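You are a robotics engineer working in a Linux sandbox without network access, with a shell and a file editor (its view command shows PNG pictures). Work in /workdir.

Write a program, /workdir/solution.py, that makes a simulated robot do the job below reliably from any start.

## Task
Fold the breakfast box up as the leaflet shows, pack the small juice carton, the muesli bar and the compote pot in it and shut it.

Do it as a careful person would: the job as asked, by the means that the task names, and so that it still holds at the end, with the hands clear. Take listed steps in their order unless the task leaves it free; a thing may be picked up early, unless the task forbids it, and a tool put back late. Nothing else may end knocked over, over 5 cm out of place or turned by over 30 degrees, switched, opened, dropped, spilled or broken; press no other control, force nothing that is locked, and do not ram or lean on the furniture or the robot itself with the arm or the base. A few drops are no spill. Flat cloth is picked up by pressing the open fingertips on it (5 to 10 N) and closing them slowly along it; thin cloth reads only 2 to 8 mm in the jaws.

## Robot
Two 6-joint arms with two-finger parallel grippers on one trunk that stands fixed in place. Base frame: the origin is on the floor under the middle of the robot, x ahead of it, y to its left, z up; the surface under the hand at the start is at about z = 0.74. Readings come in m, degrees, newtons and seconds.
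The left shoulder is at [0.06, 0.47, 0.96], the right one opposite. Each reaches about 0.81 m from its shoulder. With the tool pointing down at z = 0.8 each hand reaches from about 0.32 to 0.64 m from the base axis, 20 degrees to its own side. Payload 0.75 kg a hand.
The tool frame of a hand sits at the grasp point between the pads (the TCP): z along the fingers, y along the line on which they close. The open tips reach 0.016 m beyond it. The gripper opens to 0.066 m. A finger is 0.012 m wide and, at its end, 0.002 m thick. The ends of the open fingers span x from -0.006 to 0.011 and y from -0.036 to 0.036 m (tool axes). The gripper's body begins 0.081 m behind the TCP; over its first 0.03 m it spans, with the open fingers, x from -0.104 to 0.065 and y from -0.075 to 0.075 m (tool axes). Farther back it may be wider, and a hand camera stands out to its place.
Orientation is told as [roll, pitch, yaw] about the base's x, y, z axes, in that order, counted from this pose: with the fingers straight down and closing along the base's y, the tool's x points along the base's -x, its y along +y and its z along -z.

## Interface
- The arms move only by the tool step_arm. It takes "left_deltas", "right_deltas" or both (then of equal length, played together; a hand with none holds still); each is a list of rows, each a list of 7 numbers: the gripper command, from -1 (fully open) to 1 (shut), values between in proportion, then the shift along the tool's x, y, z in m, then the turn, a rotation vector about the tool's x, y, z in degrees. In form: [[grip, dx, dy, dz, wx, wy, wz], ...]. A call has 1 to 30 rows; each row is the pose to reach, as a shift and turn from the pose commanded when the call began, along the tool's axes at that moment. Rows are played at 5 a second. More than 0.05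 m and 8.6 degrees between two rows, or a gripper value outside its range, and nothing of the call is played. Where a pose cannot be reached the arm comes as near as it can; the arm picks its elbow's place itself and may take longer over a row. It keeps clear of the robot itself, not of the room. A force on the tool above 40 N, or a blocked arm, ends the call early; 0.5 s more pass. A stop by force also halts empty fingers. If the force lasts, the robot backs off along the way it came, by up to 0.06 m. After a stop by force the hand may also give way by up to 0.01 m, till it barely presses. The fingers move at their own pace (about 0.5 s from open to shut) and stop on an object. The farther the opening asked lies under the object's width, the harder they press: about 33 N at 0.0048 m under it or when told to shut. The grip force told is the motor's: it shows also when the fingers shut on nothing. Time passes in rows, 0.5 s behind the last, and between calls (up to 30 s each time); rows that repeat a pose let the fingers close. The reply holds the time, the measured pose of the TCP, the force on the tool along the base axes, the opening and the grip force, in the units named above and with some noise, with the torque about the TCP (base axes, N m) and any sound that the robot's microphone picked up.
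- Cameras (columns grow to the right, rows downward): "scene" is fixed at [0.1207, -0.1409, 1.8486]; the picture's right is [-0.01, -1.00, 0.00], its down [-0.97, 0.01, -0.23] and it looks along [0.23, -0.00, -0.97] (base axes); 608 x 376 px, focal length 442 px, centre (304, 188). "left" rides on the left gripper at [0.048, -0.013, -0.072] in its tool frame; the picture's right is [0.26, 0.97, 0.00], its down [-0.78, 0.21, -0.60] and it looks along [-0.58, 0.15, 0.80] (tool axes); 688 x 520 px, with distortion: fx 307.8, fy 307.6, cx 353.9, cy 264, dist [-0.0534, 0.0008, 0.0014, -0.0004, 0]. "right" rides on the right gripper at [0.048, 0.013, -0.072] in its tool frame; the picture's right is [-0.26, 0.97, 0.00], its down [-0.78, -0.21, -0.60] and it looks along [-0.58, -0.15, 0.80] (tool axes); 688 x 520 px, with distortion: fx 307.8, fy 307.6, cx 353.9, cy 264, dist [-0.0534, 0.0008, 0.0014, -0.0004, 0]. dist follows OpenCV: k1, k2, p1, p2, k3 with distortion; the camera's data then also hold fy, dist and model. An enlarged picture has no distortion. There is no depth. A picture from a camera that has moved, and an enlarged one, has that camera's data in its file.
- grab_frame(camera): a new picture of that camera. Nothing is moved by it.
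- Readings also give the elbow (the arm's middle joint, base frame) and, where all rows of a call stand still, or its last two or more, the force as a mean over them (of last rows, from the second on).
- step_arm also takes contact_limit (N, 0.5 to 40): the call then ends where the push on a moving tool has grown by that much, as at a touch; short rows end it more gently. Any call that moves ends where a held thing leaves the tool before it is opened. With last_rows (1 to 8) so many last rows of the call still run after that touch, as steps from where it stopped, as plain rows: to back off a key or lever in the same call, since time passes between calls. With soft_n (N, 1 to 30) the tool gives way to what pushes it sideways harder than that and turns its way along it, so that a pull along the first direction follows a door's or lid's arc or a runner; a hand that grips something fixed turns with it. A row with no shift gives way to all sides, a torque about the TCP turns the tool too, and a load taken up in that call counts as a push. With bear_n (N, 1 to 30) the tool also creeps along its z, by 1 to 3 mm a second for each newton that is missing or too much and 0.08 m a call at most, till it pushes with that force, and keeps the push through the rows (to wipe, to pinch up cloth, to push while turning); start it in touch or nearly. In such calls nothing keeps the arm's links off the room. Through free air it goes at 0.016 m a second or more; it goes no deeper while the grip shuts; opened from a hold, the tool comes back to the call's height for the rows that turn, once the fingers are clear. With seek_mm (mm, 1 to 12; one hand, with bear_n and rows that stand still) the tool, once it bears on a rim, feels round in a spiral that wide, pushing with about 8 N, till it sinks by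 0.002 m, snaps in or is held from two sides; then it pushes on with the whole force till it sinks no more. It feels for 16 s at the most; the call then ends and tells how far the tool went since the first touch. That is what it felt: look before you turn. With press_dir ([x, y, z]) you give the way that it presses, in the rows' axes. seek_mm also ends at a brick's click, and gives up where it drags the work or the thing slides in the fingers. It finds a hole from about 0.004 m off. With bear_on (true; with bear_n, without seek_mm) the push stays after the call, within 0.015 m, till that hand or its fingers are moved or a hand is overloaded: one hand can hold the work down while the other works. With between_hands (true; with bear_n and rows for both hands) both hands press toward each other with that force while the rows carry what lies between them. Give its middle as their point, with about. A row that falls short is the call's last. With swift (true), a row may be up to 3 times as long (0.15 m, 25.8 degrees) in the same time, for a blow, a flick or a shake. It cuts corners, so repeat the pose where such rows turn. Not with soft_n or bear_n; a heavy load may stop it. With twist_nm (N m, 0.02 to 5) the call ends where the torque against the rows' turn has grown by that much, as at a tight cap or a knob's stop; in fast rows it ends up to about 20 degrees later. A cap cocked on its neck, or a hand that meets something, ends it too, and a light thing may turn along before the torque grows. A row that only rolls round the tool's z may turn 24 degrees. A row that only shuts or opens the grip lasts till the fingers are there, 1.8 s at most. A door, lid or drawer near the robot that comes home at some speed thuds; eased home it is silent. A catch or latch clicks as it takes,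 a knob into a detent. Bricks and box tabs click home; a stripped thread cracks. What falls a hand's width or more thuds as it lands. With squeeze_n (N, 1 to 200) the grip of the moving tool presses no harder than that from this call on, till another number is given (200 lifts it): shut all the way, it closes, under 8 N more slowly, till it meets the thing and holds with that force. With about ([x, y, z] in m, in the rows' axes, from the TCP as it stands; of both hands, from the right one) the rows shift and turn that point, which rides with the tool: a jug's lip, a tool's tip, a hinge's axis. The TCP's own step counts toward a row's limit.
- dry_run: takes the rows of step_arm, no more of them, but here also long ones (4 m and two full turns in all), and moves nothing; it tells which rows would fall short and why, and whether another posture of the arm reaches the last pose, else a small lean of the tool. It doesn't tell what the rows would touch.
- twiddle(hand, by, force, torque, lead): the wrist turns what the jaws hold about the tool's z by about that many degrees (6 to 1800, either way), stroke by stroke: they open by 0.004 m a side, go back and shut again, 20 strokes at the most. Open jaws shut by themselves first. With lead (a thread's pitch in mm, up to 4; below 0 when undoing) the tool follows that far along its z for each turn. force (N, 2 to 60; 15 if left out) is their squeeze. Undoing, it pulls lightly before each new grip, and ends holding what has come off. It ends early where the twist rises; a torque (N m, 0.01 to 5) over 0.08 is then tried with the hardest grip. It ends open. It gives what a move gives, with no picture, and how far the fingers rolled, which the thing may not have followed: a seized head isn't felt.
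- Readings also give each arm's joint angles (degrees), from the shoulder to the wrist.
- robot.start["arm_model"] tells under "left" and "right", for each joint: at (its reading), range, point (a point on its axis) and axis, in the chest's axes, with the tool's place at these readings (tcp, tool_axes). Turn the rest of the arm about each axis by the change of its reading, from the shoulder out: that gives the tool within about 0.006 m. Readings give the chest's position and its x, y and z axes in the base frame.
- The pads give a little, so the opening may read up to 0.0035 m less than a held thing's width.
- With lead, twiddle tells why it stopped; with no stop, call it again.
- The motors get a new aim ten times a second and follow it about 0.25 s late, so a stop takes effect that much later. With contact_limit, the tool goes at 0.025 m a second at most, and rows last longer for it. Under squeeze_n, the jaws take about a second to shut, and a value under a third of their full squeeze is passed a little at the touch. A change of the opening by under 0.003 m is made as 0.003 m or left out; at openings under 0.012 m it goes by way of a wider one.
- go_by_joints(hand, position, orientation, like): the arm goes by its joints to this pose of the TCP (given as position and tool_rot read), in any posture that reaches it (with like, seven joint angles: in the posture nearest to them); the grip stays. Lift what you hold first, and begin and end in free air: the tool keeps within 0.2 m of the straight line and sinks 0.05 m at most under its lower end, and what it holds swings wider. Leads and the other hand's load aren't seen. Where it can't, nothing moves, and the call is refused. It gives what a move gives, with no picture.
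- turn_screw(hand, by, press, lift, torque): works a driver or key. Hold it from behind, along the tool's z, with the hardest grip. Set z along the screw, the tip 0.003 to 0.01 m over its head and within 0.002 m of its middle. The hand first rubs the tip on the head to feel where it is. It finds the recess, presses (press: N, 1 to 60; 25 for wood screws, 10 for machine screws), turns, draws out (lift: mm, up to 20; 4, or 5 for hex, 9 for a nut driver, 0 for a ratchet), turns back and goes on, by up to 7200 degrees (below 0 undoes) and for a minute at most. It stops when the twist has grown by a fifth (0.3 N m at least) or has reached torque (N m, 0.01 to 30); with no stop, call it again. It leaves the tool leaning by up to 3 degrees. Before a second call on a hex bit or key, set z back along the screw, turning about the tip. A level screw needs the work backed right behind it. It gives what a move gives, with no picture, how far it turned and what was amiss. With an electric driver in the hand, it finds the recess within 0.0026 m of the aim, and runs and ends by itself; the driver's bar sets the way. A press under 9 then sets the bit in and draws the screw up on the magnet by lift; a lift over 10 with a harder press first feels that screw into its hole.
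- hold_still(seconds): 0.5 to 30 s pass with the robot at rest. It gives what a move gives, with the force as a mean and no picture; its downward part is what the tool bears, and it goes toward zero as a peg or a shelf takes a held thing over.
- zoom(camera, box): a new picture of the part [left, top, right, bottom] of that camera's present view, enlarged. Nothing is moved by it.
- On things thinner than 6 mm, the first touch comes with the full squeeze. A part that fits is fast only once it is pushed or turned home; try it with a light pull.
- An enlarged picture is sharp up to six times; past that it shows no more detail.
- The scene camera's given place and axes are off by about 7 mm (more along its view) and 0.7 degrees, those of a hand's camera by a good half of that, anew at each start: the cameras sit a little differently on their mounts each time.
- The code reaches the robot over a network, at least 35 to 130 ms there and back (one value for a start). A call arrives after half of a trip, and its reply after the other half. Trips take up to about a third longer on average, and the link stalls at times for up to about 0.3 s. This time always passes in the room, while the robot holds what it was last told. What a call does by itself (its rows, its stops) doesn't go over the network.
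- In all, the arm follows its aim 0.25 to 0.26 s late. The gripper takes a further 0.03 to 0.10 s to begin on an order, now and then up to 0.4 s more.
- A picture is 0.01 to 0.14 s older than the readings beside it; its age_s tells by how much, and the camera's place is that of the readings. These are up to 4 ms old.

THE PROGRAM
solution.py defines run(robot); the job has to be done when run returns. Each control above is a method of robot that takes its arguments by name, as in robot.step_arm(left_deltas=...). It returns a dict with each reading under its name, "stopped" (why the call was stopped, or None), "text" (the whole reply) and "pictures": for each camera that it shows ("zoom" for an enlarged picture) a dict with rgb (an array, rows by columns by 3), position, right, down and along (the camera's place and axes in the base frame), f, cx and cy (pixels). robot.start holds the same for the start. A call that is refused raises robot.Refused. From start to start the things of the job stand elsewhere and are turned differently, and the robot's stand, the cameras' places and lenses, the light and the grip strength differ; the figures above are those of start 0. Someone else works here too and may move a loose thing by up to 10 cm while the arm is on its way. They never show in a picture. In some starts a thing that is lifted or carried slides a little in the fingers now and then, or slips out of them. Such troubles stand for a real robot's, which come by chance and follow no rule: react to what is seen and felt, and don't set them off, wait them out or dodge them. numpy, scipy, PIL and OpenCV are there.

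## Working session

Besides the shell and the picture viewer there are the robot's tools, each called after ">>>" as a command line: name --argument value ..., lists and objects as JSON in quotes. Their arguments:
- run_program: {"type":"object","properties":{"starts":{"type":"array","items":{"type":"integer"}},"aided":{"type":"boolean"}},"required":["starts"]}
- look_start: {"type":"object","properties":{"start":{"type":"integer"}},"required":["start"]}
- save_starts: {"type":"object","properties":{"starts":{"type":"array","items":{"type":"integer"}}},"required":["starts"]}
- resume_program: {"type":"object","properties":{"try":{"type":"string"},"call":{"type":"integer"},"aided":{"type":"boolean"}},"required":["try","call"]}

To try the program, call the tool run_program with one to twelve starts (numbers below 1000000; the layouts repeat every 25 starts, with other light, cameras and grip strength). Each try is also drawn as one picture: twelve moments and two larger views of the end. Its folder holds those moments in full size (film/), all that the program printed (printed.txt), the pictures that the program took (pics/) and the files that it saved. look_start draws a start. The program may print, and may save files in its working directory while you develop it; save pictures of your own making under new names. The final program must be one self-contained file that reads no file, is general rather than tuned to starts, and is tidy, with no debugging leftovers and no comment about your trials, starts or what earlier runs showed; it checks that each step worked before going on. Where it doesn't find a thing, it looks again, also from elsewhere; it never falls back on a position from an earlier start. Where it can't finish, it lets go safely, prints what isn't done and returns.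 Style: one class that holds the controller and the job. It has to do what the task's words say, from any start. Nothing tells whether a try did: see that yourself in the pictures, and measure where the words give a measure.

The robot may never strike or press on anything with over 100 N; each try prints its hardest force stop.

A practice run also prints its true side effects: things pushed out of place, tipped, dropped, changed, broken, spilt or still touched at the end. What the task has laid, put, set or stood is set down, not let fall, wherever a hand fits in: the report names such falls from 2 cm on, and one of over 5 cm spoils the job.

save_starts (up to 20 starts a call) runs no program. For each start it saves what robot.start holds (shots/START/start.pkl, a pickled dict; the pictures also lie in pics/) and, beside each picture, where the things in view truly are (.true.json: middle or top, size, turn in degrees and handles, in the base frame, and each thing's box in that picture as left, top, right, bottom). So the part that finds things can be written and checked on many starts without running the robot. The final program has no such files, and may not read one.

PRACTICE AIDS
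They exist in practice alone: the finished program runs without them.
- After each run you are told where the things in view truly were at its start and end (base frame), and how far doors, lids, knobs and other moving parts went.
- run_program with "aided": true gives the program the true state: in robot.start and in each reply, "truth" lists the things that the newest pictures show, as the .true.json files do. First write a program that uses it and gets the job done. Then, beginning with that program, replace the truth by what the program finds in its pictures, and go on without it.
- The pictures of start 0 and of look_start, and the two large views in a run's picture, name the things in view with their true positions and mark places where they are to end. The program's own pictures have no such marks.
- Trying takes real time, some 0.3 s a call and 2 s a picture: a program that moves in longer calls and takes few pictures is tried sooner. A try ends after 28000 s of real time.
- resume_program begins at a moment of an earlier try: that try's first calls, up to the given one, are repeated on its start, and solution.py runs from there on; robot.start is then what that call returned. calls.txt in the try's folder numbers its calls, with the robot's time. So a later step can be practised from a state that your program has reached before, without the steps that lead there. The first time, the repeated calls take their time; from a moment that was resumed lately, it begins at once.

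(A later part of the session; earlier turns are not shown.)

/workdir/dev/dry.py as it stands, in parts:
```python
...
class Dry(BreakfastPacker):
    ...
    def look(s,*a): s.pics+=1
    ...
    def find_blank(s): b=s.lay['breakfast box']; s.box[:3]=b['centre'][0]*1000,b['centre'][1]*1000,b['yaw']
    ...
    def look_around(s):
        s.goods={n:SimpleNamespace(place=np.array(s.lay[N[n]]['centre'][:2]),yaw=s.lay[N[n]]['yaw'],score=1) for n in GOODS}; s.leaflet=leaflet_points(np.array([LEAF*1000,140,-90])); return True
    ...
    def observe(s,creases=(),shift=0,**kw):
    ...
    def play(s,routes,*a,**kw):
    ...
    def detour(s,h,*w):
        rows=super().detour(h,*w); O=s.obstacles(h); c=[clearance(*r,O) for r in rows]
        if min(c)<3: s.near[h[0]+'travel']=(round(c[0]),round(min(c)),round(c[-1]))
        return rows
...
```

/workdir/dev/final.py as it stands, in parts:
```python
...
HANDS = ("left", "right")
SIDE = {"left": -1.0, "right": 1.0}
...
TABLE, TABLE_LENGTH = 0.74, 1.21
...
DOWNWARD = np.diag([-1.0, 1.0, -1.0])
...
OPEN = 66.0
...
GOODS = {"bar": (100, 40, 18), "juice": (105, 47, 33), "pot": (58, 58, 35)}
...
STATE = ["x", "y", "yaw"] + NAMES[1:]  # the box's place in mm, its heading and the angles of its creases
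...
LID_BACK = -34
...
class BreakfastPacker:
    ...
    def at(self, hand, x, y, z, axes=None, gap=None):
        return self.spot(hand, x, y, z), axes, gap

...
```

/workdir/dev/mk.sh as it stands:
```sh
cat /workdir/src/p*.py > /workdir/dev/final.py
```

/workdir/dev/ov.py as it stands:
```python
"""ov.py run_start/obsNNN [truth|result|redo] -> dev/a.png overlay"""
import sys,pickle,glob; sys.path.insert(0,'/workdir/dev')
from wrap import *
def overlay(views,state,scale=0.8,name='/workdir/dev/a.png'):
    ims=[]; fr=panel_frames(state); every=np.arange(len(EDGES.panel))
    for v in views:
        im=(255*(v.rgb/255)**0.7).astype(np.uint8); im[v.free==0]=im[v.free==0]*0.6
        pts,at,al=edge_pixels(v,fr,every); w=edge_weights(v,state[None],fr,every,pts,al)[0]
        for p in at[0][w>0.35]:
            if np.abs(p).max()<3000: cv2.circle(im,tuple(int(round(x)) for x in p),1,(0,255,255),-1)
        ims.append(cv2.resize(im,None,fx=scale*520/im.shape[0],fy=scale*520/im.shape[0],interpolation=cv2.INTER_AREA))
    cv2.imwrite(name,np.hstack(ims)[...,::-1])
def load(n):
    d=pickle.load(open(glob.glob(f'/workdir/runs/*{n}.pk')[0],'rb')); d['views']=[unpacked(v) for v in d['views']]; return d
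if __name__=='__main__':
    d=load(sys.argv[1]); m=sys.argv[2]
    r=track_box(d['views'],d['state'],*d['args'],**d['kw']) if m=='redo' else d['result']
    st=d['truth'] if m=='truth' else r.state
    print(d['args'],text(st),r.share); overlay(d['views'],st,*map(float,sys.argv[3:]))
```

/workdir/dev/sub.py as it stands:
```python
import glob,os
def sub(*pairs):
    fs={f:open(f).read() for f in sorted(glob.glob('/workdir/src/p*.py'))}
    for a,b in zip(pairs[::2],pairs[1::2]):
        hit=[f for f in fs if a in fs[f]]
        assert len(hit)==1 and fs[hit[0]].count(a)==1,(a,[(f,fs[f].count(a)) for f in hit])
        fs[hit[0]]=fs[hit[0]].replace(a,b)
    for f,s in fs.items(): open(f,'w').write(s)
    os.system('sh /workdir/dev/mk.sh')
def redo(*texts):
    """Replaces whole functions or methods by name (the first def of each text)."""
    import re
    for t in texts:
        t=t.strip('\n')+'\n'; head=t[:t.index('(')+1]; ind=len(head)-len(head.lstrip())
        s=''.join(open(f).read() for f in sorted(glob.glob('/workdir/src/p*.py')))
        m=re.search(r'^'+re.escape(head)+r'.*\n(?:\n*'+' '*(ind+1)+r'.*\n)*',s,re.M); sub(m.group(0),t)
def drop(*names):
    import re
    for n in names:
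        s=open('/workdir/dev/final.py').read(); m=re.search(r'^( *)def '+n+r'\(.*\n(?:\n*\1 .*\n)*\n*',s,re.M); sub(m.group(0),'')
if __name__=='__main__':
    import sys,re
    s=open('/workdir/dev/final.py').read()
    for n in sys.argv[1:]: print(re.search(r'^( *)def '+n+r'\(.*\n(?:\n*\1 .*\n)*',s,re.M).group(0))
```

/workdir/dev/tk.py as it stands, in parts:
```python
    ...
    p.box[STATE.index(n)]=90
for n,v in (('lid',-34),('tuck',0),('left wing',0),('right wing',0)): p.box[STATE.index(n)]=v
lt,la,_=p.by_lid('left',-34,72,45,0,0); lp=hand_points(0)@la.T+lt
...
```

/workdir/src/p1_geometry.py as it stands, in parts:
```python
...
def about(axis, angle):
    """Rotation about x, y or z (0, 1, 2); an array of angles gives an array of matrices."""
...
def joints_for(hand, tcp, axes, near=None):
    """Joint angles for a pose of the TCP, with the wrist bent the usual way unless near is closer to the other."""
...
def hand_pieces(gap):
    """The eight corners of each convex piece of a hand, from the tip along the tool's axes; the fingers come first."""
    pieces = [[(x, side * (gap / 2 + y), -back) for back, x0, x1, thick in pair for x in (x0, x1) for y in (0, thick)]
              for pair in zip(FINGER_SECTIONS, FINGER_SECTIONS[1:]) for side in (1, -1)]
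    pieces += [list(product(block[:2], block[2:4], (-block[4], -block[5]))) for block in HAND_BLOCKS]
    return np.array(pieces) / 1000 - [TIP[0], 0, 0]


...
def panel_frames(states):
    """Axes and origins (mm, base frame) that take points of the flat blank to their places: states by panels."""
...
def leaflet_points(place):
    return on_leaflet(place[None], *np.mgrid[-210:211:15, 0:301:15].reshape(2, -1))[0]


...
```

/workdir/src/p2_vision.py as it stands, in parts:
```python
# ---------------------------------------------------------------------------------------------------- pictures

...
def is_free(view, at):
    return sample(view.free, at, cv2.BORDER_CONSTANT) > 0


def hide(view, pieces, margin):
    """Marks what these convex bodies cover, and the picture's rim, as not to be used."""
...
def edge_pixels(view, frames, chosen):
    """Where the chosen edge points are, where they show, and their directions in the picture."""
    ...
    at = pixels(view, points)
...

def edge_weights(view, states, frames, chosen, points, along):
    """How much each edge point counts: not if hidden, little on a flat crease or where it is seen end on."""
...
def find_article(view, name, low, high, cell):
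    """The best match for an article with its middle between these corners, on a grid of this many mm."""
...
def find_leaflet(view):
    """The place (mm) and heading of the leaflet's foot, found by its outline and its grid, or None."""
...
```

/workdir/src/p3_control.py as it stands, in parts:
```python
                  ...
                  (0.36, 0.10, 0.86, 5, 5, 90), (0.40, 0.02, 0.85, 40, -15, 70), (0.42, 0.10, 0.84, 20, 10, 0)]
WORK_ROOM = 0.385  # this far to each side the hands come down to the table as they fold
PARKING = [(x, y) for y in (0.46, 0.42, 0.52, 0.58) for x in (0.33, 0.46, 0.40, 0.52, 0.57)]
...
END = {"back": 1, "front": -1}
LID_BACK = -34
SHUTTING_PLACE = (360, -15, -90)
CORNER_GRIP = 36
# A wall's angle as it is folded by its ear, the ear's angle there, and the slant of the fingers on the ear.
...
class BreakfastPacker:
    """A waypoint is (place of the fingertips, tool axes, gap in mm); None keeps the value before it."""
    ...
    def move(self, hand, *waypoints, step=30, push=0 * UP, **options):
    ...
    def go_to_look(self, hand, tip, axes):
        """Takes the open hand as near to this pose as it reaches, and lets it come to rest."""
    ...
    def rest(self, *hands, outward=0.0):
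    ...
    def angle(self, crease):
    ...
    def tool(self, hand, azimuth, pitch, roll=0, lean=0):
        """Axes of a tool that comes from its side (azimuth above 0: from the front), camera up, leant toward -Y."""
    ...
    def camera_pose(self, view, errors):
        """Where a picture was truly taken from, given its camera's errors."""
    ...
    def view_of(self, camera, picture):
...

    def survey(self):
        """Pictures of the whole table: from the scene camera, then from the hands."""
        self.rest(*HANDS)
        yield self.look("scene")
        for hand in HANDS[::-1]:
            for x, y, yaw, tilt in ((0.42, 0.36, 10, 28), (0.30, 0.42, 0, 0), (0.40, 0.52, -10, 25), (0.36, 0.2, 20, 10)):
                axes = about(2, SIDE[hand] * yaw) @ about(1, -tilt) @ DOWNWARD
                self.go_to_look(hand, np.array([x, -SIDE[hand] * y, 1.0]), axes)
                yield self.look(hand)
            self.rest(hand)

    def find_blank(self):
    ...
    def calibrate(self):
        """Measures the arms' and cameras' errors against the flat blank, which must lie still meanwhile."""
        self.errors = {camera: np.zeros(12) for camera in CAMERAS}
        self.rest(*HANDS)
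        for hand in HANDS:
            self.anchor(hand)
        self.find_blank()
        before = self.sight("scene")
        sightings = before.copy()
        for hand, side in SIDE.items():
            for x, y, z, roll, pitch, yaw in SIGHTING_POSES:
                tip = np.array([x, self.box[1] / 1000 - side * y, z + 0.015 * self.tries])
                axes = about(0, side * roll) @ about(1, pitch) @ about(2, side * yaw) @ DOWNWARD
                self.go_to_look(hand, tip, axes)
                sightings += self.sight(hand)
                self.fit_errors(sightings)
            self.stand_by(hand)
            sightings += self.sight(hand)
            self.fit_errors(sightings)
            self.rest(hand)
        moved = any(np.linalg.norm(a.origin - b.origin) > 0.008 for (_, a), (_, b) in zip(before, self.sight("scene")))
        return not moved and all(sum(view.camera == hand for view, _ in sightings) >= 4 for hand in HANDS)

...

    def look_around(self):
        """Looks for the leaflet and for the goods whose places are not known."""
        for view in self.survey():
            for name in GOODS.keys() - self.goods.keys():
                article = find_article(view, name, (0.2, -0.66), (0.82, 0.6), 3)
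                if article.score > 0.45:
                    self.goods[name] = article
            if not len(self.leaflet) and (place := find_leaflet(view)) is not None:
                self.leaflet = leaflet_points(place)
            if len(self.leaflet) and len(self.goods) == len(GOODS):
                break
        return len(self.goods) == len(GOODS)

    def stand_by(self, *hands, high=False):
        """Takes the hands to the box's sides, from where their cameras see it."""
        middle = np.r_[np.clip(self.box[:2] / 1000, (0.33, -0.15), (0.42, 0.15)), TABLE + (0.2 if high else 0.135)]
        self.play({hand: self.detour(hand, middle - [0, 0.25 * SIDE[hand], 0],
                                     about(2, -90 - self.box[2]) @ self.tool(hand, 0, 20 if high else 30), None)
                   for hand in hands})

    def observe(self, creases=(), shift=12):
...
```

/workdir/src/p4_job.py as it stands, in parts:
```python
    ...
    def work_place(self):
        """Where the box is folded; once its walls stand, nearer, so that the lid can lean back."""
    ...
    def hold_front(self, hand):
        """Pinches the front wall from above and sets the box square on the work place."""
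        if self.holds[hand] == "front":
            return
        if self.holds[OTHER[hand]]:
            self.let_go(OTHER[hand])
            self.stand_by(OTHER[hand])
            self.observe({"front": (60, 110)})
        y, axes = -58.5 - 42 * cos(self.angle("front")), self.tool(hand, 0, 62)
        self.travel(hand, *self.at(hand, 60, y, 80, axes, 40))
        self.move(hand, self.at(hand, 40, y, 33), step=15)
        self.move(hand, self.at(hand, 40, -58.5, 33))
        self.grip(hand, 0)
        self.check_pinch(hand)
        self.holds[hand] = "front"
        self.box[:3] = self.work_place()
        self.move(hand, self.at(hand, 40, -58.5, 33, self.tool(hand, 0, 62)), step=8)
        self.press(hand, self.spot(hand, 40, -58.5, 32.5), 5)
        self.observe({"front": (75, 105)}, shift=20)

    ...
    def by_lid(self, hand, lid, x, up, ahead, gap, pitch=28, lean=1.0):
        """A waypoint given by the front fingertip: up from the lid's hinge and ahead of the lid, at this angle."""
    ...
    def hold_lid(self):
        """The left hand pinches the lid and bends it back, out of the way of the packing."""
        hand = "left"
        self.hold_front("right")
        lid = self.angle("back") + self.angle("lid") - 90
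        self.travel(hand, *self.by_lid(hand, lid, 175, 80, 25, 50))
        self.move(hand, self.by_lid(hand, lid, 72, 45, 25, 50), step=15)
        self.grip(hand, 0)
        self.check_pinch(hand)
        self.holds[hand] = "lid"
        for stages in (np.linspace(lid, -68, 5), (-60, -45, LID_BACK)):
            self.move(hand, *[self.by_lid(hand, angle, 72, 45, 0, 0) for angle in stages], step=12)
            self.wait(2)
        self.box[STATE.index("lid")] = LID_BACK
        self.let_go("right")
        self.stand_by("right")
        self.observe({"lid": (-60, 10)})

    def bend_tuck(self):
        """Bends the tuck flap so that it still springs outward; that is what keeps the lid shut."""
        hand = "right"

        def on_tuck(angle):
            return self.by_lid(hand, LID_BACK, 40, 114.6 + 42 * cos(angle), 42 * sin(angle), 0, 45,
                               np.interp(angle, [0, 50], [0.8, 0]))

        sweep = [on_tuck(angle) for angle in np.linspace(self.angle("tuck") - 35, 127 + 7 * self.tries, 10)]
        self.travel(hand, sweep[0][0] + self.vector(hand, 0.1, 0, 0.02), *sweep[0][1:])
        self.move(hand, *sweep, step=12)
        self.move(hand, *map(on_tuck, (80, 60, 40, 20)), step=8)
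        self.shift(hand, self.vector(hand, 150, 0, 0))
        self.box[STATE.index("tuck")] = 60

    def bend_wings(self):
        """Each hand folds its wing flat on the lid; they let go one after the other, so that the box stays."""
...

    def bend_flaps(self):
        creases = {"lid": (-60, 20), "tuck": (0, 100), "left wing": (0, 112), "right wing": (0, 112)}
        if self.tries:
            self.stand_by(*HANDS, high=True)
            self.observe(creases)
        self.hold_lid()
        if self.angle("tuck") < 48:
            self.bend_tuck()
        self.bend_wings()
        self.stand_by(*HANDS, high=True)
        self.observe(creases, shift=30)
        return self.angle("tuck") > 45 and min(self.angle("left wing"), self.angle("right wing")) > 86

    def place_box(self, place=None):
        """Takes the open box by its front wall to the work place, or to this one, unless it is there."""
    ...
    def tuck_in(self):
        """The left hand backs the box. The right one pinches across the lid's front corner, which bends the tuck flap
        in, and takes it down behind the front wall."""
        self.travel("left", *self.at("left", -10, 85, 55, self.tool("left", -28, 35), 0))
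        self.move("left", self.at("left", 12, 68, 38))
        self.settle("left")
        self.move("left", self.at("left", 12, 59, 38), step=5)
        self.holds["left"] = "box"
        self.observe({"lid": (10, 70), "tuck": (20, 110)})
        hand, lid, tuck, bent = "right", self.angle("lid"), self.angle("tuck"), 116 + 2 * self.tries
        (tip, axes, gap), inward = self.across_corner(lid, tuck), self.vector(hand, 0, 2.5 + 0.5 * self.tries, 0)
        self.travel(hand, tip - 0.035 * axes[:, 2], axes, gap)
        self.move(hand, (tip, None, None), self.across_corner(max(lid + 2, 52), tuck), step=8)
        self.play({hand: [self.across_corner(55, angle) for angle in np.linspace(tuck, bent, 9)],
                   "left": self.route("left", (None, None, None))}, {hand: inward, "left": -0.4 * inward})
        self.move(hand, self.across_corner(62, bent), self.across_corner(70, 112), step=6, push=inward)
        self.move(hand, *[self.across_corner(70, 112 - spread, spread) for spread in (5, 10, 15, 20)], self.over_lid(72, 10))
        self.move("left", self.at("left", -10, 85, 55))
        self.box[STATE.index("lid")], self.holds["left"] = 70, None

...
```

```bash
cd /workdir/dev; cat > tk3.py <<'EOF'
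from ov import *
import pickle
d=load('078_start44/obs036'); st=d['truth']
start=pickle.load(open(sorted(glob.glob('/workdir/shots/*/start.pkl'))[0],'rb'))
p=BreakfastPacker(SimpleNamespace(start=start)); p.box=st.copy()
for lid in (-34,38):
  p.box[STATE.index('lid')]=lid
  for pitch,h,dd,gap in ((20,0.2,0.25,0),(20,0.2,0.25,66),(12,0.2,0.25,66),(12,0.22,0.25,66),(8,0.22,0.25,66),(20,0.25,0.25,66),(15,0.24,0.25,66),(30,.135,.25,0),(30,.135,.25,66)):
    out=[]
    for hand in HANDS:
        axes=p.tool(hand,0,pitch); tip=np.array([0.357,-0.02-dd*SIDE[hand],TABLE+h])
        v=p.view_of(hand,start['pictures'][hand]); v.joints=joints_for(hand,tip-axes@TIP,axes); v.place,v.axes=p.camera_pose(v,np.zeros(12))
        hide(v,(hand_pieces(gap)@axes.T+tip)[:FINGER_PIECES],10)
        fr=panel_frames(p.box); every=np.arange(len(EDGES.panel)); pts,at,al=edge_pixels(v,fr,every); w=edge_weights(v,p.box[None],fr,every,pts,al)[0]
        sh=(w>0.35)&is_free(v,at)[0]
        out.append({n:int((sh&(EDGES.panel==NAMES.index(n))&~EDGES.folds).sum()) for n in ('tuck','lid','left wing','right wing','front','back')}|{'all':int(sh.sum())})
    print(lid,pitch,h,gap,*[list(o.values()) for o in out])
EOF
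python tk3.py
```

```text
-34 20 0.2 0 [9, 67, 34, 21, 51, 36, 555] [8, 65, 20, 34, 51, 36, 554]
-34 20 0.2 66 [9, 64, 34, 21, 53, 36, 634] [8, 63, 20, 34, 54, 35, 617]
-34 12 0.2 66 [41, 75, 33, 34, 53, 33, 681] [38, 76, 34, 33, 53, 32, 669]
-34 12 0.22 66 [55, 72, 34, 34, 54, 36, 704] [55, 72, 34, 33, 54, 34, 695]
-34 8 0.22 66 [54, 69, 34, 34, 54, 35, 692] [52, 70, 34, 34, 54, 35, 682]
-34 20 0.25 66 [51, 73, 34, 34, 54, 37, 712] [48, 73, 34, 34, 54, 37, 702]
-34 15 0.24 66 [54, 71, 34, 34, 54, 37, 709] [55, 71, 34, 34, 54, 36, 706]
-34 30 0.135 0 [0, 11, 12, 0, 49, 12, 342] [0, 10, 0, 11, 47, 8, 327]
-34 30 0.135 66 [0, 11, 12, 0, 49, 12, 342] [0, 10, 0, 11, 47, 8, 327]
38 20 0.2 0 [57, 85, 34, 0, 35, 42, 413] [57, 85, 0, 34, 37, 42, 424]
38 20 0.2 66 [57, 85, 34, 0, 37, 42, 498] [57, 85, 0, 34, 40, 41, 491]
38 12 0.2 66 [57, 85, 34, 0, 44, 39, 476] [57, 83, 0, 34, 45, 38, 467]
38 12 0.22 66 [57, 85, 34, 0, 36, 42, 489] [57, 85, 0, 34, 38, 41, 486]
38 8 0.22 66 [57, 85, 34, 0, 40, 42, 486] [57, 85, 0, 34, 40, 42, 480]
38 20 0.25 66 [57, 85, 34, 0, 23, 43, 511] [57, 85, 0, 34, 24, 43, 512]
38 15 0.24 66 [57, 85, 34, 0, 27, 42, 505] [57, 85, 0, 34, 29, 42, 504]
38 30 0.135 0 [6, 18, 31, 0, 43, 24, 316] [0, 16, 0, 30, 41, 22, 301]
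38 30 0.135 66 [6, 18, 31, 0, 43, 24, 316] [0, 16, 0, 30, 41, 22, 301]
```

```bash
cd /workdir/dev; python - <<'EOF'
from sub import *
redo('''    def stand_by(self, *hands, high=False):
        """Takes the hands to the box's sides, from where their cameras see it; from high up, its open lid too."""
        height, pitch, gap = (0.22, 12, OPEN) if high else (0.135, 30, None)
        middle = np.r_[np.clip(self.box[:2] / 1000, (0.33, -0.15), (0.42, 0.15)), TABLE + height]
        self.play({hand: self.detour(hand, middle - [0, 0.25 * SIDE[hand], 0],
                                     about(2, -90 - self.box[2]) @ self.tool(hand, 0, pitch), gap) for hand in hands})
''','''    def survey(self):
        """Pictures of the whole table: from the scene camera, then from the hands."""
        self.rest(*HANDS)
        yield self.look("scene", np.array(list(product((0.15, 0.8), (-0.6, 0.55), [TABLE]))))
        for hand in HANDS[::-1]:
            for x, y, yaw, tilt in SURVEY_POSES:
                axes = about(2, SIDE[hand] * yaw) @ about(1, -tilt) @ DOWNWARD
                self.go_to_look(hand, np.array([x, -SIDE[hand] * y, 1.0]), axes)
                yield self.look(hand)
            self.rest(hand)
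''','''    def look_around(self):
        """Looks for the leaflet and for the goods whose places are not known; after trouble, more thoroughly."""
        scores = dict.fromkeys(GOODS.keys() - self.goods.keys(), 0.42)
        for view in self.survey():
            for name in scores:
                article = find_article(view, name, (0.2, -0.66), (0.82, 0.6), 3)
                if article.score > scores[name]:
                    self.goods[name], scores[name] = article, article.score
            scores = {name: score for name, score in scores.items() if score < 0.52 + 0.1 * self.tries}
            if not len(self.leaflet) and (place := find_leaflet(view)) is not None:
                self.leaflet = leaflet_points(place)
            if len(self.leaflet) and not scores:
                break
        return len(self.goods) == len(GOODS)
''','''    def bend_flaps(self):
        creases = {"lid": (-60, 20), "tuck": TUCK_RANGE, "left wing": (0, 112), "right wing": (0, 112)}
        if self.tries:
            self.stand_by(*HANDS, high=True)
            self.observe(creases)
        self.hold_lid()
        for _ in range(2):
            if self.angle("tuck") < 50:
                self.bend_tuck()
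        self.bend_wings()
        self.stand_by(*HANDS, high=True)
        self.observe(creases, shift=30)
        return self.angle("tuck") > 45 - 5 * self.tries and min(self.angle("left wing"), self.angle("right wing")) > 86
''')
sub('''WORK_ROOM =''','''# Poses from which a hand's camera looks over the table: x, distance to the hand's side, yaw, tilt.
SURVEY_POSES = [(0.42, 0.36, 10, 28), (0.30, 0.42, 0, 0), (0.40, 0.52, -10, 25), (0.36, 0.2, 20, 10), (0.33, 0.07, 40, 0)]
WORK_ROOM =''',
'''LID_BACK = -34
''','''LID_BACK = -34
TUCK_RANGE = (0, 76)  # where the tuck flap can be at rest
''',
'''        self.box[:3] = self.work_place()
        self.move(hand, self.at(hand, 40, -58.5, 33, self.tool(hand, 0, 62)), step=8)''','''        self.box[:3], self.box[STATE.index("front")] = self.work_place(), 90
        self.move(hand, self.at(hand, 40, -58.5, 33, self.tool(hand, 0, 62)), step=8)''',
'''self.observe({"front": (75, 105)}, shift=20)''','''self.observe(shift=20)''',
'''        self.stand_by("right")
        self.observe({"lid": (-60, 10)})
''','''        self.observe_held_lid()

    def observe_held_lid(self):
        self.stand_by("right", high=True)
        self.observe({"lid": (LID_BACK - 10, LID_BACK + 12), "tuck": TUCK_RANGE}, shift=20)
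''',
'''        self.box[STATE.index("tuck")] = 60
''','''        self.box[STATE.index("tuck")] = 60
        self.observe_held_lid()
''',
'''"tuck": (20, 110)})''','''"tuck": TUCK_RANGE})''',
'''self.by_lid(hand, LID_BACK, 40, 114.6''','''self.by_lid(hand, LID_BACK, 28, 114.6''')
EOF
python dry.py 'range(0,13)' 99 0.6 2>&1 | tail -20 | cut -c1-200
```

```text
  shut True 50s {'lbox': 1, 'rbox': 5}
10 sim 701s pics 127 cpu 10;   clear_goods True 37s {'juice0': (0.33, -0.46, 0, 0), 'pot1': (0.46, -0.46, 0, 0)}
  fold_wall back True 67s {'rbox': 3}
  fold_wall front True 86s {'ltravel': (96, 3, 6), 'lbox': 3, 'rbox': -2}
  fold_ear left back True 19s {'lbox': -7}
  fold_side left True 41s {'lbox': 0}
  fold_ear right back True 25s {'rbox': 4}
  fold_side right True 41s {'rbox': 2}
  bend_flaps True 81s {'lbox': 3, 'rbox': 6}
  shut True 50s {'lbox': 1, 'rbox': 5}
11 sim 687s pics 125 cpu 10;   clear_goods True 51s {'juice0': (0.33, -0.46, 0, 0), 'pot1': (0.46, -0.46, 0, 0), 'bar2': (0.33, 0.46, 0, 0)}
  fold_wall back True 67s {'rbox': 3}
  fold_wall front True 86s {'ltravel': (96, 3, 6), 'lbox': 3, 'rbox': -2}
  fold_ear left back True 19s {'lbox': -7}
  fold_side left True 41s {'lbox': 0}
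  fold_ear right back True 25s {'rbox': 4}
  fold_side right True 41s {'rbox': 2}
  bend_flaps True 81s {'lbox': 3, 'rbox': 6}
  shut True 50s {'lbox': 1, 'rbox': 5}
12 sim 700s pics 127 cpu 10; 
```

```bash
cd /workdir/dev; python - <<'EOF'
from sub import *
sub('''        yield self.look("scene", np.array(list(product((0.15, 0.8), (-0.6, 0.55), [TABLE]))))
        for hand in HANDS[::-1]:
''','''        yield self.look("scene")
        for side in (-1, 1):
            yield self.look("scene", np.array(list(product((0.2, 0.8), (-0.1 * side, 0.6 * side), [TABLE]))))
        for hand in HANDS[::-1]:
''','''            if len(self.leaflet) and not scores:
                break
''','''            if len(self.leaflet) and not scores:
                break
        self.rest(*HANDS)
''','''        self.find_blank()
        before''','''        self.find_blank()
        self.rest(*HANDS)
        before''')
EOF
python dry.py 'range(0,25)' 99 0.6 2>&1 | grep -E 'sim|False|Trouble|Error' | cut -c1-120; cat wrap.py | sed -n 1,100p
```

```text
0 sim 689s pics 125 cpu 10;   clear_goods True 55s {'bar0': (0.33, 0.46, 0, 0), 'pot1': (0.33, -0.46, 0, 0), 'juice2': (
1 sim 703s pics 127 cpu 11;   clear_goods False 58s {'juice0': (0.33, -0.42, 180, 0), 'bar1': (0.33, 0.46, 0, 0), 'pot2'
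2 sim 709s pics 127 cpu 11;   clear_goods True 59s {'juice0': (0.46, -0.46, 0, 0), 'pot1': (0.33, -0.52, 0, 0), 'lleaf':
3 sim 716s pics 127 cpu 12;   clear_goods True 39s {'juice0': (0.33, -0.46, 0, 0), 'pot1': (0.46, -0.46, 37, 20)}
4 sim 690s pics 125 cpu 10;   clear_goods True 56s {'bar0': (0.33, 0.46, 0, 0), 'juice1': (0.33, -0.46, 0, 0), 'pot2': (
5 sim 702s pics 127 cpu 11;   clear_goods True 55s {'juice0': (0.33, -0.46, 0, 0), 'lleaf': 4, 'bar2': (0.33, 0.46, 0, 0
6 sim 708s pics 127 cpu 11;   clear_goods True 58s {'pot0': (0.33, -0.46, 0, 10), 'juice1': (0.46, -0.46, 0, 0), 'bar2':
7 sim 707s pics 127 cpu 11;   clear_goods True 60s {'pot0': (0.33, -0.46, 0, 0), 'juice1': (0.46, -0.46, 0, 0), 'bar2': 
8 sim 709s pics 127 cpu 11;   clear_goods True 54s {'juice0': (0.33, -0.52, 180, 0), 'pot1': (0.46, -0.52, 0, 0), 'bar2'
9 sim 709s pics 127 cpu 11;   clear_goods False 56s {'bar0': (0.33, 0.46, 0, 0), 'pot1': (0.33, -0.42, 0, 0), 'juice2': 
10 sim 702s pics 127 cpu 11;   clear_goods True 37s {'juice0': (0.33, -0.46, 0, 0), 'pot1': (0.46, -0.46, 0, 0)}
11 sim 688s pics 125 cpu 11;   clear_goods True 51s {'juice0': (0.33, -0.46, 0, 0), 'pot1': (0.46, -0.46, 0, 0), 'bar2':
12 sim 701s pics 127 cpu 11;   clear_goods True 60s {'bar0': (0.33, 0.46, 0, 0), 'juice1': (0.33, -0.46, 0, 0), 'pot2': 
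13 sim 706s pics 127 cpu 11;   clear_goods True 62s {'bar0': (0.33, 0.46, 0, 0), 'juice1': (0.33, -0.42, 180, 0), 'pot2'
14 sim 716s pics 127 cpu 10;   clear_goods True 57s {'pot0': (0.33, -0.46, 0, 0), 'juice1': (0.46, -0.46, 0, 0), 'bar2':
15 sim 709s pics 127 cpu 11;   clear_goods True 57s {'pot0': (0.33, -0.46, 0, 0), 'lleaf': 4, 'bar2': (0.33, 0.46, 180, 
16 sim 708s pics 127 cpu 10;   clear_goods True 54s {'juice0': (0.33, -0.52, 0, 0), 'bar1': (0.33, 0.42, 0, 0), 'pot2': 
  align_blank False 20s {}
17 sim 148s pics 34 cpu 2;   clear_goods True 61s {'bar0': (0.33, 0.46, 0, 0), 'juice1': (0.33, -0.46, 0, 0), 'pot2': (0
18 sim 708s pics 127 cpu 10;   clear_goods True 40s {'juice0': (0.33, -0.42, 0, 0), 'pot1': (0.46, -0.42, 180, 0)}
19 sim 693s pics 125 cpu 10;   clear_goods True 59s {'juice0': (0.33, -0.46, 0, 0), 'bar1': (0.33, 0.46, 0, 0), 'pot2': 
20 sim 709s pics 127 cpu 11;   clear_goods True 55s {'juice0': (0.46, -0.46, 0, 0), 'pot1': (0.33, -0.52, 0, 0), 'lleaf'
21 sim 709s pics 127 cpu 12;   clear_goods True 56s {'bar0': (0.33, 0.46, 0, 0), 'juice1': (0.33, -0.42, 0, 0), 'pot2': 
22 sim 707s pics 127 cpu 11;   clear_goods True 52s {'juice0': (0.33, -0.46, 0, 0), 'pot1': (0.46, -0.46, 0, 0), 'bar2':
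23 sim 684s pics 124 cpu 10;   clear_goods True 55s {'juice0': (0.33, -0.46, 0, 0), 'pot1': (0.46, -0.46, 0, 0), 'bar2':
24 sim 703s pics 127 cpu 10; 
"""Dev wrapper: logs, truth checks, saved views, checkpoints."""
import pickle, glob, time, os, traceback, inspect
import final
from final import *
np.set_printoptions(suppress=True, linewidth=200, legacy='1.25')
N={'bar':'muesli bar','juice':'small juice carton','pot':'compote pot'}
def crease(n): return n[14:].replace('lid wing','wing').replace('wall top','ridge').replace(' wall','').replace(' flap','')
def short(n): return n.replace('left ','L').replace('right ','R').replace('front ear','fe').replace('back ear','be')
def ints(v): return '('+','.join(str(int(round(x))) for x in v)+')'
def text(st): return ints(st[:3])+' '+' '.join(f'{short(n)}{v:.0f}' for n,v in zip(STATE[3:],st[3:]) if abs(v)>2.5)
def packed(v): return dict({k:x for k,x in v.__dict__.items() if k not in('rgb','gray','maps','free')},rgb=cv2.imencode('.png',v.rgb.astype(np.uint8))[1],free=np.packbits(v.free))
def unpacked(d):
    rgb=cv2.imdecode(d['rgb'],1); v=make_view(dict(rgb=rgb,right=[1,0,0],down=[0,1,0],along=[0,0,1],position=[0,0,0],f=1,cx=0,cy=0))
    v.__dict__.update({k:x for k,x in d.items() if k not in('rgb','free')}); v.free=np.unpackbits(d['free'])[:v.gray.size].reshape(v.gray.shape); return v
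class Halt(Exception): pass
final.print=lambda t: None if t.startswith('Trouble') else print(t[:60])
class Dev(BreakfastPacker):
    lean_on_truth=False; max_tries=3
    def __init__(s,robot,ck=None):
        s.out=open('log.txt','w'); s.calls=0; s.true={}; s.nobs=0; s.moved=0; s.servo=[]; s.film=[]; s.first=0; s.aided='truth' in robot.start
        if ck: s.__dict__.update(pickle.load(open(glob.glob(f'/workdir/runs/{ck}.ck')[0],'rb'))); s.robot=robot; s.aided='truth' in robot.start
        else: super().__init__(robot)
        if not hasattr(final,'plain'): final.plain=(final.track_box,final.find_article,final.find_table_ends)
        final.track_box=s.track; final.find_article=s.article; final.find_table_ends=s.tends
    def log(s,*a): print(*a,file=s.out,flush=True)
    def call(s,name,**kw):
        s.calls+=1; r=super().call(name,**kw)
        if name in('step_arm','go_by_joints'): s.moved=s.calls
        for t in r.get('truth',[]): s.true[t['name']]=dict(t,when=s.calls)
        for l in r['text'].split('\n'):
            if l and 'times; it has' not in l and not l.startswith(('left_','right_','time','chest','left joints','right joints','taken','stops so far')): s.log('!',s.calls,l[:220])
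        return r
    def truth(s):
        st=s.box.copy(); t=s.true.get('breakfast box')
        if not t: return st
        st[:3]=t['centre'][0]*1000,t['centre'][1]*1000,t['yaw']
        for n,p in s.true.items():
            if 'now' in p and n.startswith('breakfast box '): st[STATE.index(crease(n))]=p['now']
        return st
    def full_truth(s,vis):
        def stale(): return [n for n in NAMES[1:] if not any(crease(k)==n and t['when']>=s.moved for k,t in s.true.items() if 'now' in t)]
        tried=[]
        for _ in range(3):
            todo=sorted((n for n in stale() if n not in tried),key=lambda n:-abs(vis-s.truth())[STATE.index(n)])
            if not todo or abs(vis-s.truth())[STATE.index(todo[0])]<4: break
            tried.append(todo[0]); k=NAMES.index(todo[0]); P=placed(panel_frames(vis),EDGES.panel[EDGES.panel==k],EDGES.place[EDGES.panel==k])[0]
            s.call('zoom',camera='scene',box=frame_around(s.view_of('scene',s.scene),P))
        T=s.truth(); old=stale()
        for n in old:
            T[STATE.index(n)]=vis[STATE.index(n)]
            for k,t in s.true.items():
                if 'now' in t and crease(k)==n: t['now']=T[STATE.index(n)]
        return T,old
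    def track(s,views,state,*a,**kw):
        t=time.process_time(); r=final.plain[0](views,state,*a,**kw); t=time.process_time()-t; T,old=s.full_truth(r.state) if s.aided else (None,[]); s.nobs+=1
        pickle.dump(dict(views=[packed(v) for v in views],state=state,args=a,kw=kw,truth=T,stale=old,result=r,step=s.step,offset=getattr(s,'offset',None)),open(f'obs{s.nobs:03}.pk','wb'))
        u=max(r.unsure[[0,1,2,*map(STATE.index,a[0])]])
        if T is None: s.log('O',s.nobs,text(r.state),f'share {r.share:.2f} u{u:.1f}'); return r
        if not hasattr(s,'offset'): s.offset=np.r_[(r.state-T)[:3],np.zeros(len(T)-3)]; s.log('offset',s.offset[:3].round(1))
        e=r.state-T-s.offset; bad=[f'{short(n)}{v:+.0f}' for n,v,l in zip(STATE,e,[3.5,3.5,2.5]+[25 if 'ridge' in n or 'inner' in n else 6 for n in STATE[3:]]) if abs(v)>l]
        s.log('O',s.nobs,text(T+s.offset),f'share {r.share:.2f} u{u:.1f} err',ints(e[:3]),*(['BAD']+bad if bad else []),*['?'+short(n) for n in old if n in a[0]])
        if s.lean_on_truth and bad: return SimpleNamespace(state=T+s.offset,unsure=r.unsure*0,share=1)
        return r
    def article(s,view,name,*a):
        r=final.plain[1](view,name,*a); T=s.true.get(N[name]); s.nobs+=1
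        pickle.dump(dict(view=packed(view),name=name,args=a,truth=T,result=r),open(f'art{s.nobs:03}.pk','wb'))
        s.log('A',s.nobs,view.camera,name,f'{r.score:.2f}',ints(r.place*1000),T and ('err',ints((r.place-T['centre'][:2])*1000),round((r.yaw-T['yaw']+90)%180-90) if name!='pot' else '',T['foot_top_z'][0],T['tilt'])); return r
    def tends(s,views):
        r=final.plain[2](views); pickle.dump([packed(v) for v in views],open('table.pk','wb')); s.log('T',len(views),r and r['right'][[0,-1],1].round(3)); return r
    def fit_errors(s,sightings):
        super().fit_errors(sightings); s.log('c',len(sightings),sightings and (sightings[-1][0].camera,sightings[-1][1].hits,round(sightings[-1][1].share,2)),s.box[:3].round(1))
    def drive(s,name,**kw):
        try: return super().drive(name,**kw)
        except RuntimeError: s.note(HANDS,'STOP'); raise
    def note(s,hands,tag=''):
        B=about(2,s.box[2]); C=s.spot('right',0,0,0); T=s.truth(); ch=np.abs(T-getattr(s,'lastT',T*0))>1.5; s.lastT=np.where(ch,T,getattr(s,'lastT',T))
        fr=inspect.currentframe()
        while fr.f_back and (not fr.f_code.co_filename.endswith('final.py') or fr.f_code.co_name in('play','drive','move','shift','press','move_fork','travel','grip')): fr=fr.f_back
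        s.log('.',s.calls,f'{fr.f_code.co_name}:{fr.f_lineno-fr.f_code.co_firstlineno}'+tag,*[f"{h[0].upper()}{ints((s.pose(h)[0]-C)@B*1000)}e{ints((s.pose(h)[0]-s.aim(h)[0])@B*1000)}F{ints(np.array(s.reply[h+'_wrist_force'])@B)}w{s.width(h):.{int(s.width(h)<3)}f}/{s.reply[h+'_grasp_force']:.0f}" for h in hands],
              *([f'{short(n)}{v:.0f}' for n,v,c in zip(STATE,T,ch) if c] if s.aided else []))
        s.film.append((s.calls,T,{h:s.pose(h)+(s.width(h),) for h in HANDS},{n:s.true.get(N[n]) for n in N}))
    def play(s,routes,pushes=None,*a,**kw):
        super().play(routes,pushes,*a,**kw); s.note(routes)
        for h in routes: s.servo.append((h,inspect.currentframe().f_back.f_code.co_name,s.goal[h],s.trend[h],s.trim[h].copy(),s.joints(h)))
    def detour(s,hand,tip,axes,gap):
        rows=super().detour(hand,tip,axes,gap); ob=s.obstacles(hand); w=max(s.gap[hand],rows[-1][2]); c=[clearance(*r[:2],w,ob) for r in [s.aim(hand)]+rows]
        if min(c)<6: s.log('D',hand,inspect.currentframe().f_back.f_back.f_code.co_name,'clear',ints([c[0],min(c),c[-1]]))
        return rows
    def grip(s,h,*a,**kw): super().grip(h,*a,**kw); s.note([h],'grip')
    def steps(s): return list(super().steps())[s.first:s.until]
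    def attempt(s,step,*a):
        k=s.first; s.step=f'{step.__name__} {" ".join(map(str,a))}'
        d={k:v for k,v in s.__dict__.items() if k not in('robot','out','servo','film','lean_on_truth','max_tries')}; d['reply']={k:v for k,v in s.reply.items() if k!='pictures'}; pickle.dump(d,open(f'{k}.ck','wb'))
        def logged(*a):
            if s.tries>=s.max_tries: raise Halt()
            s.log(f'#{k}',s.step,'try',s.tries,'call',s.calls,'t',round(s.reply['time']))
            try: return step(*a)
            except Exception as e: s.log('X',type(e).__name__,str(e)[:100],[f'{f.name}:{f.lineno}' for f in traceback.extract_tb(e.__traceback__) if f.filename.endswith('final.py')][:3]); raise
        try: return super().attempt(logged,*a)
        finally: s.first+=1; pickle.dump((s.servo,s.film),open('film.pk','wb'))
```

```bash
cd /workdir/dev; python dry.py '[17,2,10]' 5 0.6 2>&1 | cut -c1-250; cat dry.py | head -70
```

```text
  clear_goods True 54s {'juice0': (0.33, -0.52, 0, 0), 'bar1': (0.33, 0.42, 0, 0), 'pot2': (0.46, -0.52, 64, 30)}
  align_blank False 20s {}
17 sim 132s pics 31 cpu 2;   clear_goods False 58s {'juice0': (0.33, -0.42, 180, 0), 'bar1': (0.33, 0.46, 0, 0), 'pot2': (0.46, -0.42, 0, 0)}
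2 sim 135s pics 31 cpu 2;   clear_goods False 56s {'bar0': (0.33, 0.46, 0, 0), 'pot1': (0.33, -0.42, 0, 0), 'juice2': (0.46, -0.42, 125, 30)}
  align_blank True 21s {'rJ5 pin:1323': 12, 'rJ5 pin:1324': 13}
10 sim 132s pics 31 cpu 2; 
"""Dry run of the job on a perfect fake robot: reach, guards, clearances."""
import sys,pickle,time,traceback; sys.path.insert(0,'/workdir/dev')
from lay import LAY
import final
from final import *
N={'bar':'muesli bar','juice':'small juice carton','pot':'compote pot'}
class Dry(BreakfastPacker):
    rows=0; pics=0
    def call(s,name,**kw):
        if name=='step_arm': s.rows+=len(kw.get('left_deltas',kw.get('right_deltas')))+3
        s.clicks+=kw.get('squeeze_n')==14 and 2
        return dict(s.reply,stopped=None,text='')
    def joints(s,h): return s.goal[h] if h in s.goal else super().joints(h)
    def width(s,h): return s.gap[h]
    def check_pinch(s,h): pass
    def carries(s,h): return True
    def look(s,*a): s.pics+=1
    def sight(s,c): s.pics+=1; return []
    def fit_errors(s,x): pass
    def find_blank(s): b=s.lay['breakfast box']; s.box[:3]=b['centre'][0]*1000,b['centre'][1]*1000,b['yaw']
    def calibrate(s): super().calibrate(); return True
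    def look_around(s):
        s.goods={n:SimpleNamespace(place=np.array(s.lay[N[n]]['centre'][:2]),yaw=s.lay[N[n]]['yaw'],score=1) for n in GOODS}; s.leaflet=leaflet_points(np.array([LEAF*1000,140,-90])); return True
    def offset_in_hand(s,h): return 0
    def find_table(s): s.table_ends={h:np.array([[0.2,-SIDE[h]*y,0],[0.7,-SIDE[h]*y,0]]) for h,y in zip(HANDS,(0.62+s.box[1]/1500,0.53-s.box[1]/1200))}; return True
    def pick_up(s,name):
        a=s.goods[name]; a.score=1; final.find_article=lambda *x:a; return super().pick_up(name)
    def park(s,h): n=s.holds[h]; super().park(h); s.near[n+str(len(s.near))]=(*s.goods[n].place.round(2).tolist(),round(s.goods[n].yaw%180),round(np.degrees(np.arccos(-s.grasp[1][2,2]))))
    def pack(s,n): super().pack(n); return True
    def observe(s,creases=(),shift=0,**kw):
        s.pics+=3
        for n,l in dict(creases).items():
            v=s.angle(n)
            if l==(-2,40): v=15
            if l==(130,156): v=148
            if l==(-35,45): v=-8
            if n=='back' and l==(45,110) and s.angle('left outer')<5: v=66
            if n=='back' and l==(55,110): v=87
            if n=='tuck' and l==(0,100): v=63
            if 'wing' in n: v=103 if l==(0,112) else 93
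            if n=='lid': v={(10,70):35,(20,95):89}.get(l,v)
            if n=='tuck' and l==(30,110): v=90
            s.box[STATE.index(n)]=v
    def play(s,routes,*a,**kw):
        for h,rows in routes.items():
            O=s.obstacles(h); nb=len(box_points(s.box)); nh=len(hand_points(s.gap[OTHER[h]])); nl=len(s.leaflet)
            for tip,axes,gap in rows[::-2]:
                P=hand_pieces(gap); q=(O-tip)@axes; d=np.maximum(P.min(1)[:,None]-q,q-P.max(1)[:,None]).max(2)*1000
                for k,v in (('box',d[10:,:nb]),('hand',d[:,nb:nb+nh]),('good',d[:,nb+nh:len(O)-nl]),('leaf',d[:,len(O)-nl:])):
                    if v.size and v.min()<6: s.near[h[0]+k]=min(s.near.get(h[0]+k,99),round(v.min()))
            b=min(s.solve(h,*r)[4] for r in rows)
            if b<13: fr=[f for f in traceback.extract_stack() if f.filename.endswith('final.py') and f.name not in('move','travel','shift','move_fork','press')][-1]; s.near[f'{h[0]}J5 {fr.name}:{fr.lineno}']=round(b)
        super().play(routes,*a,**kw)
    def detour(s,h,*w):
        rows=super().detour(h,*w); O=s.obstacles(h); c=[clearance(*r,O) for r in rows]
        if min(c)<3: s.near[h[0]+'travel']=(round(c[0]),round(min(c)),round(c[-1]))
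        return rows
    def attempt(s,step,*a):
        s.near={}; s.tries=0; r=s.rows; ok=step(*a)
        if VERB or s.near or not ok: print(' ',step.__name__,*a,ok,f'{(s.rows-r)/5:.0f}s',s.near)
        return ok
if __name__=='__main__':
    starts=eval(sys.argv[1]); upto=int(sys.argv[2]); LEAF=float(sys.argv[3]); VERB=len(starts)==1
    for k in starts:
        r=SimpleNamespace(start=pickle.load(open(f'/workdir/shots/{k}/start.pkl','rb')),Refused=KeyError); s=Dry(r); s.lay=LAY[k]; t=time.time()
        try:
            for st in list(s.steps())[:upto]: s.attempt(*st[1:])
        except RuntimeError as e:
            print(' ',st[0],e)
            if VERB: raise
```

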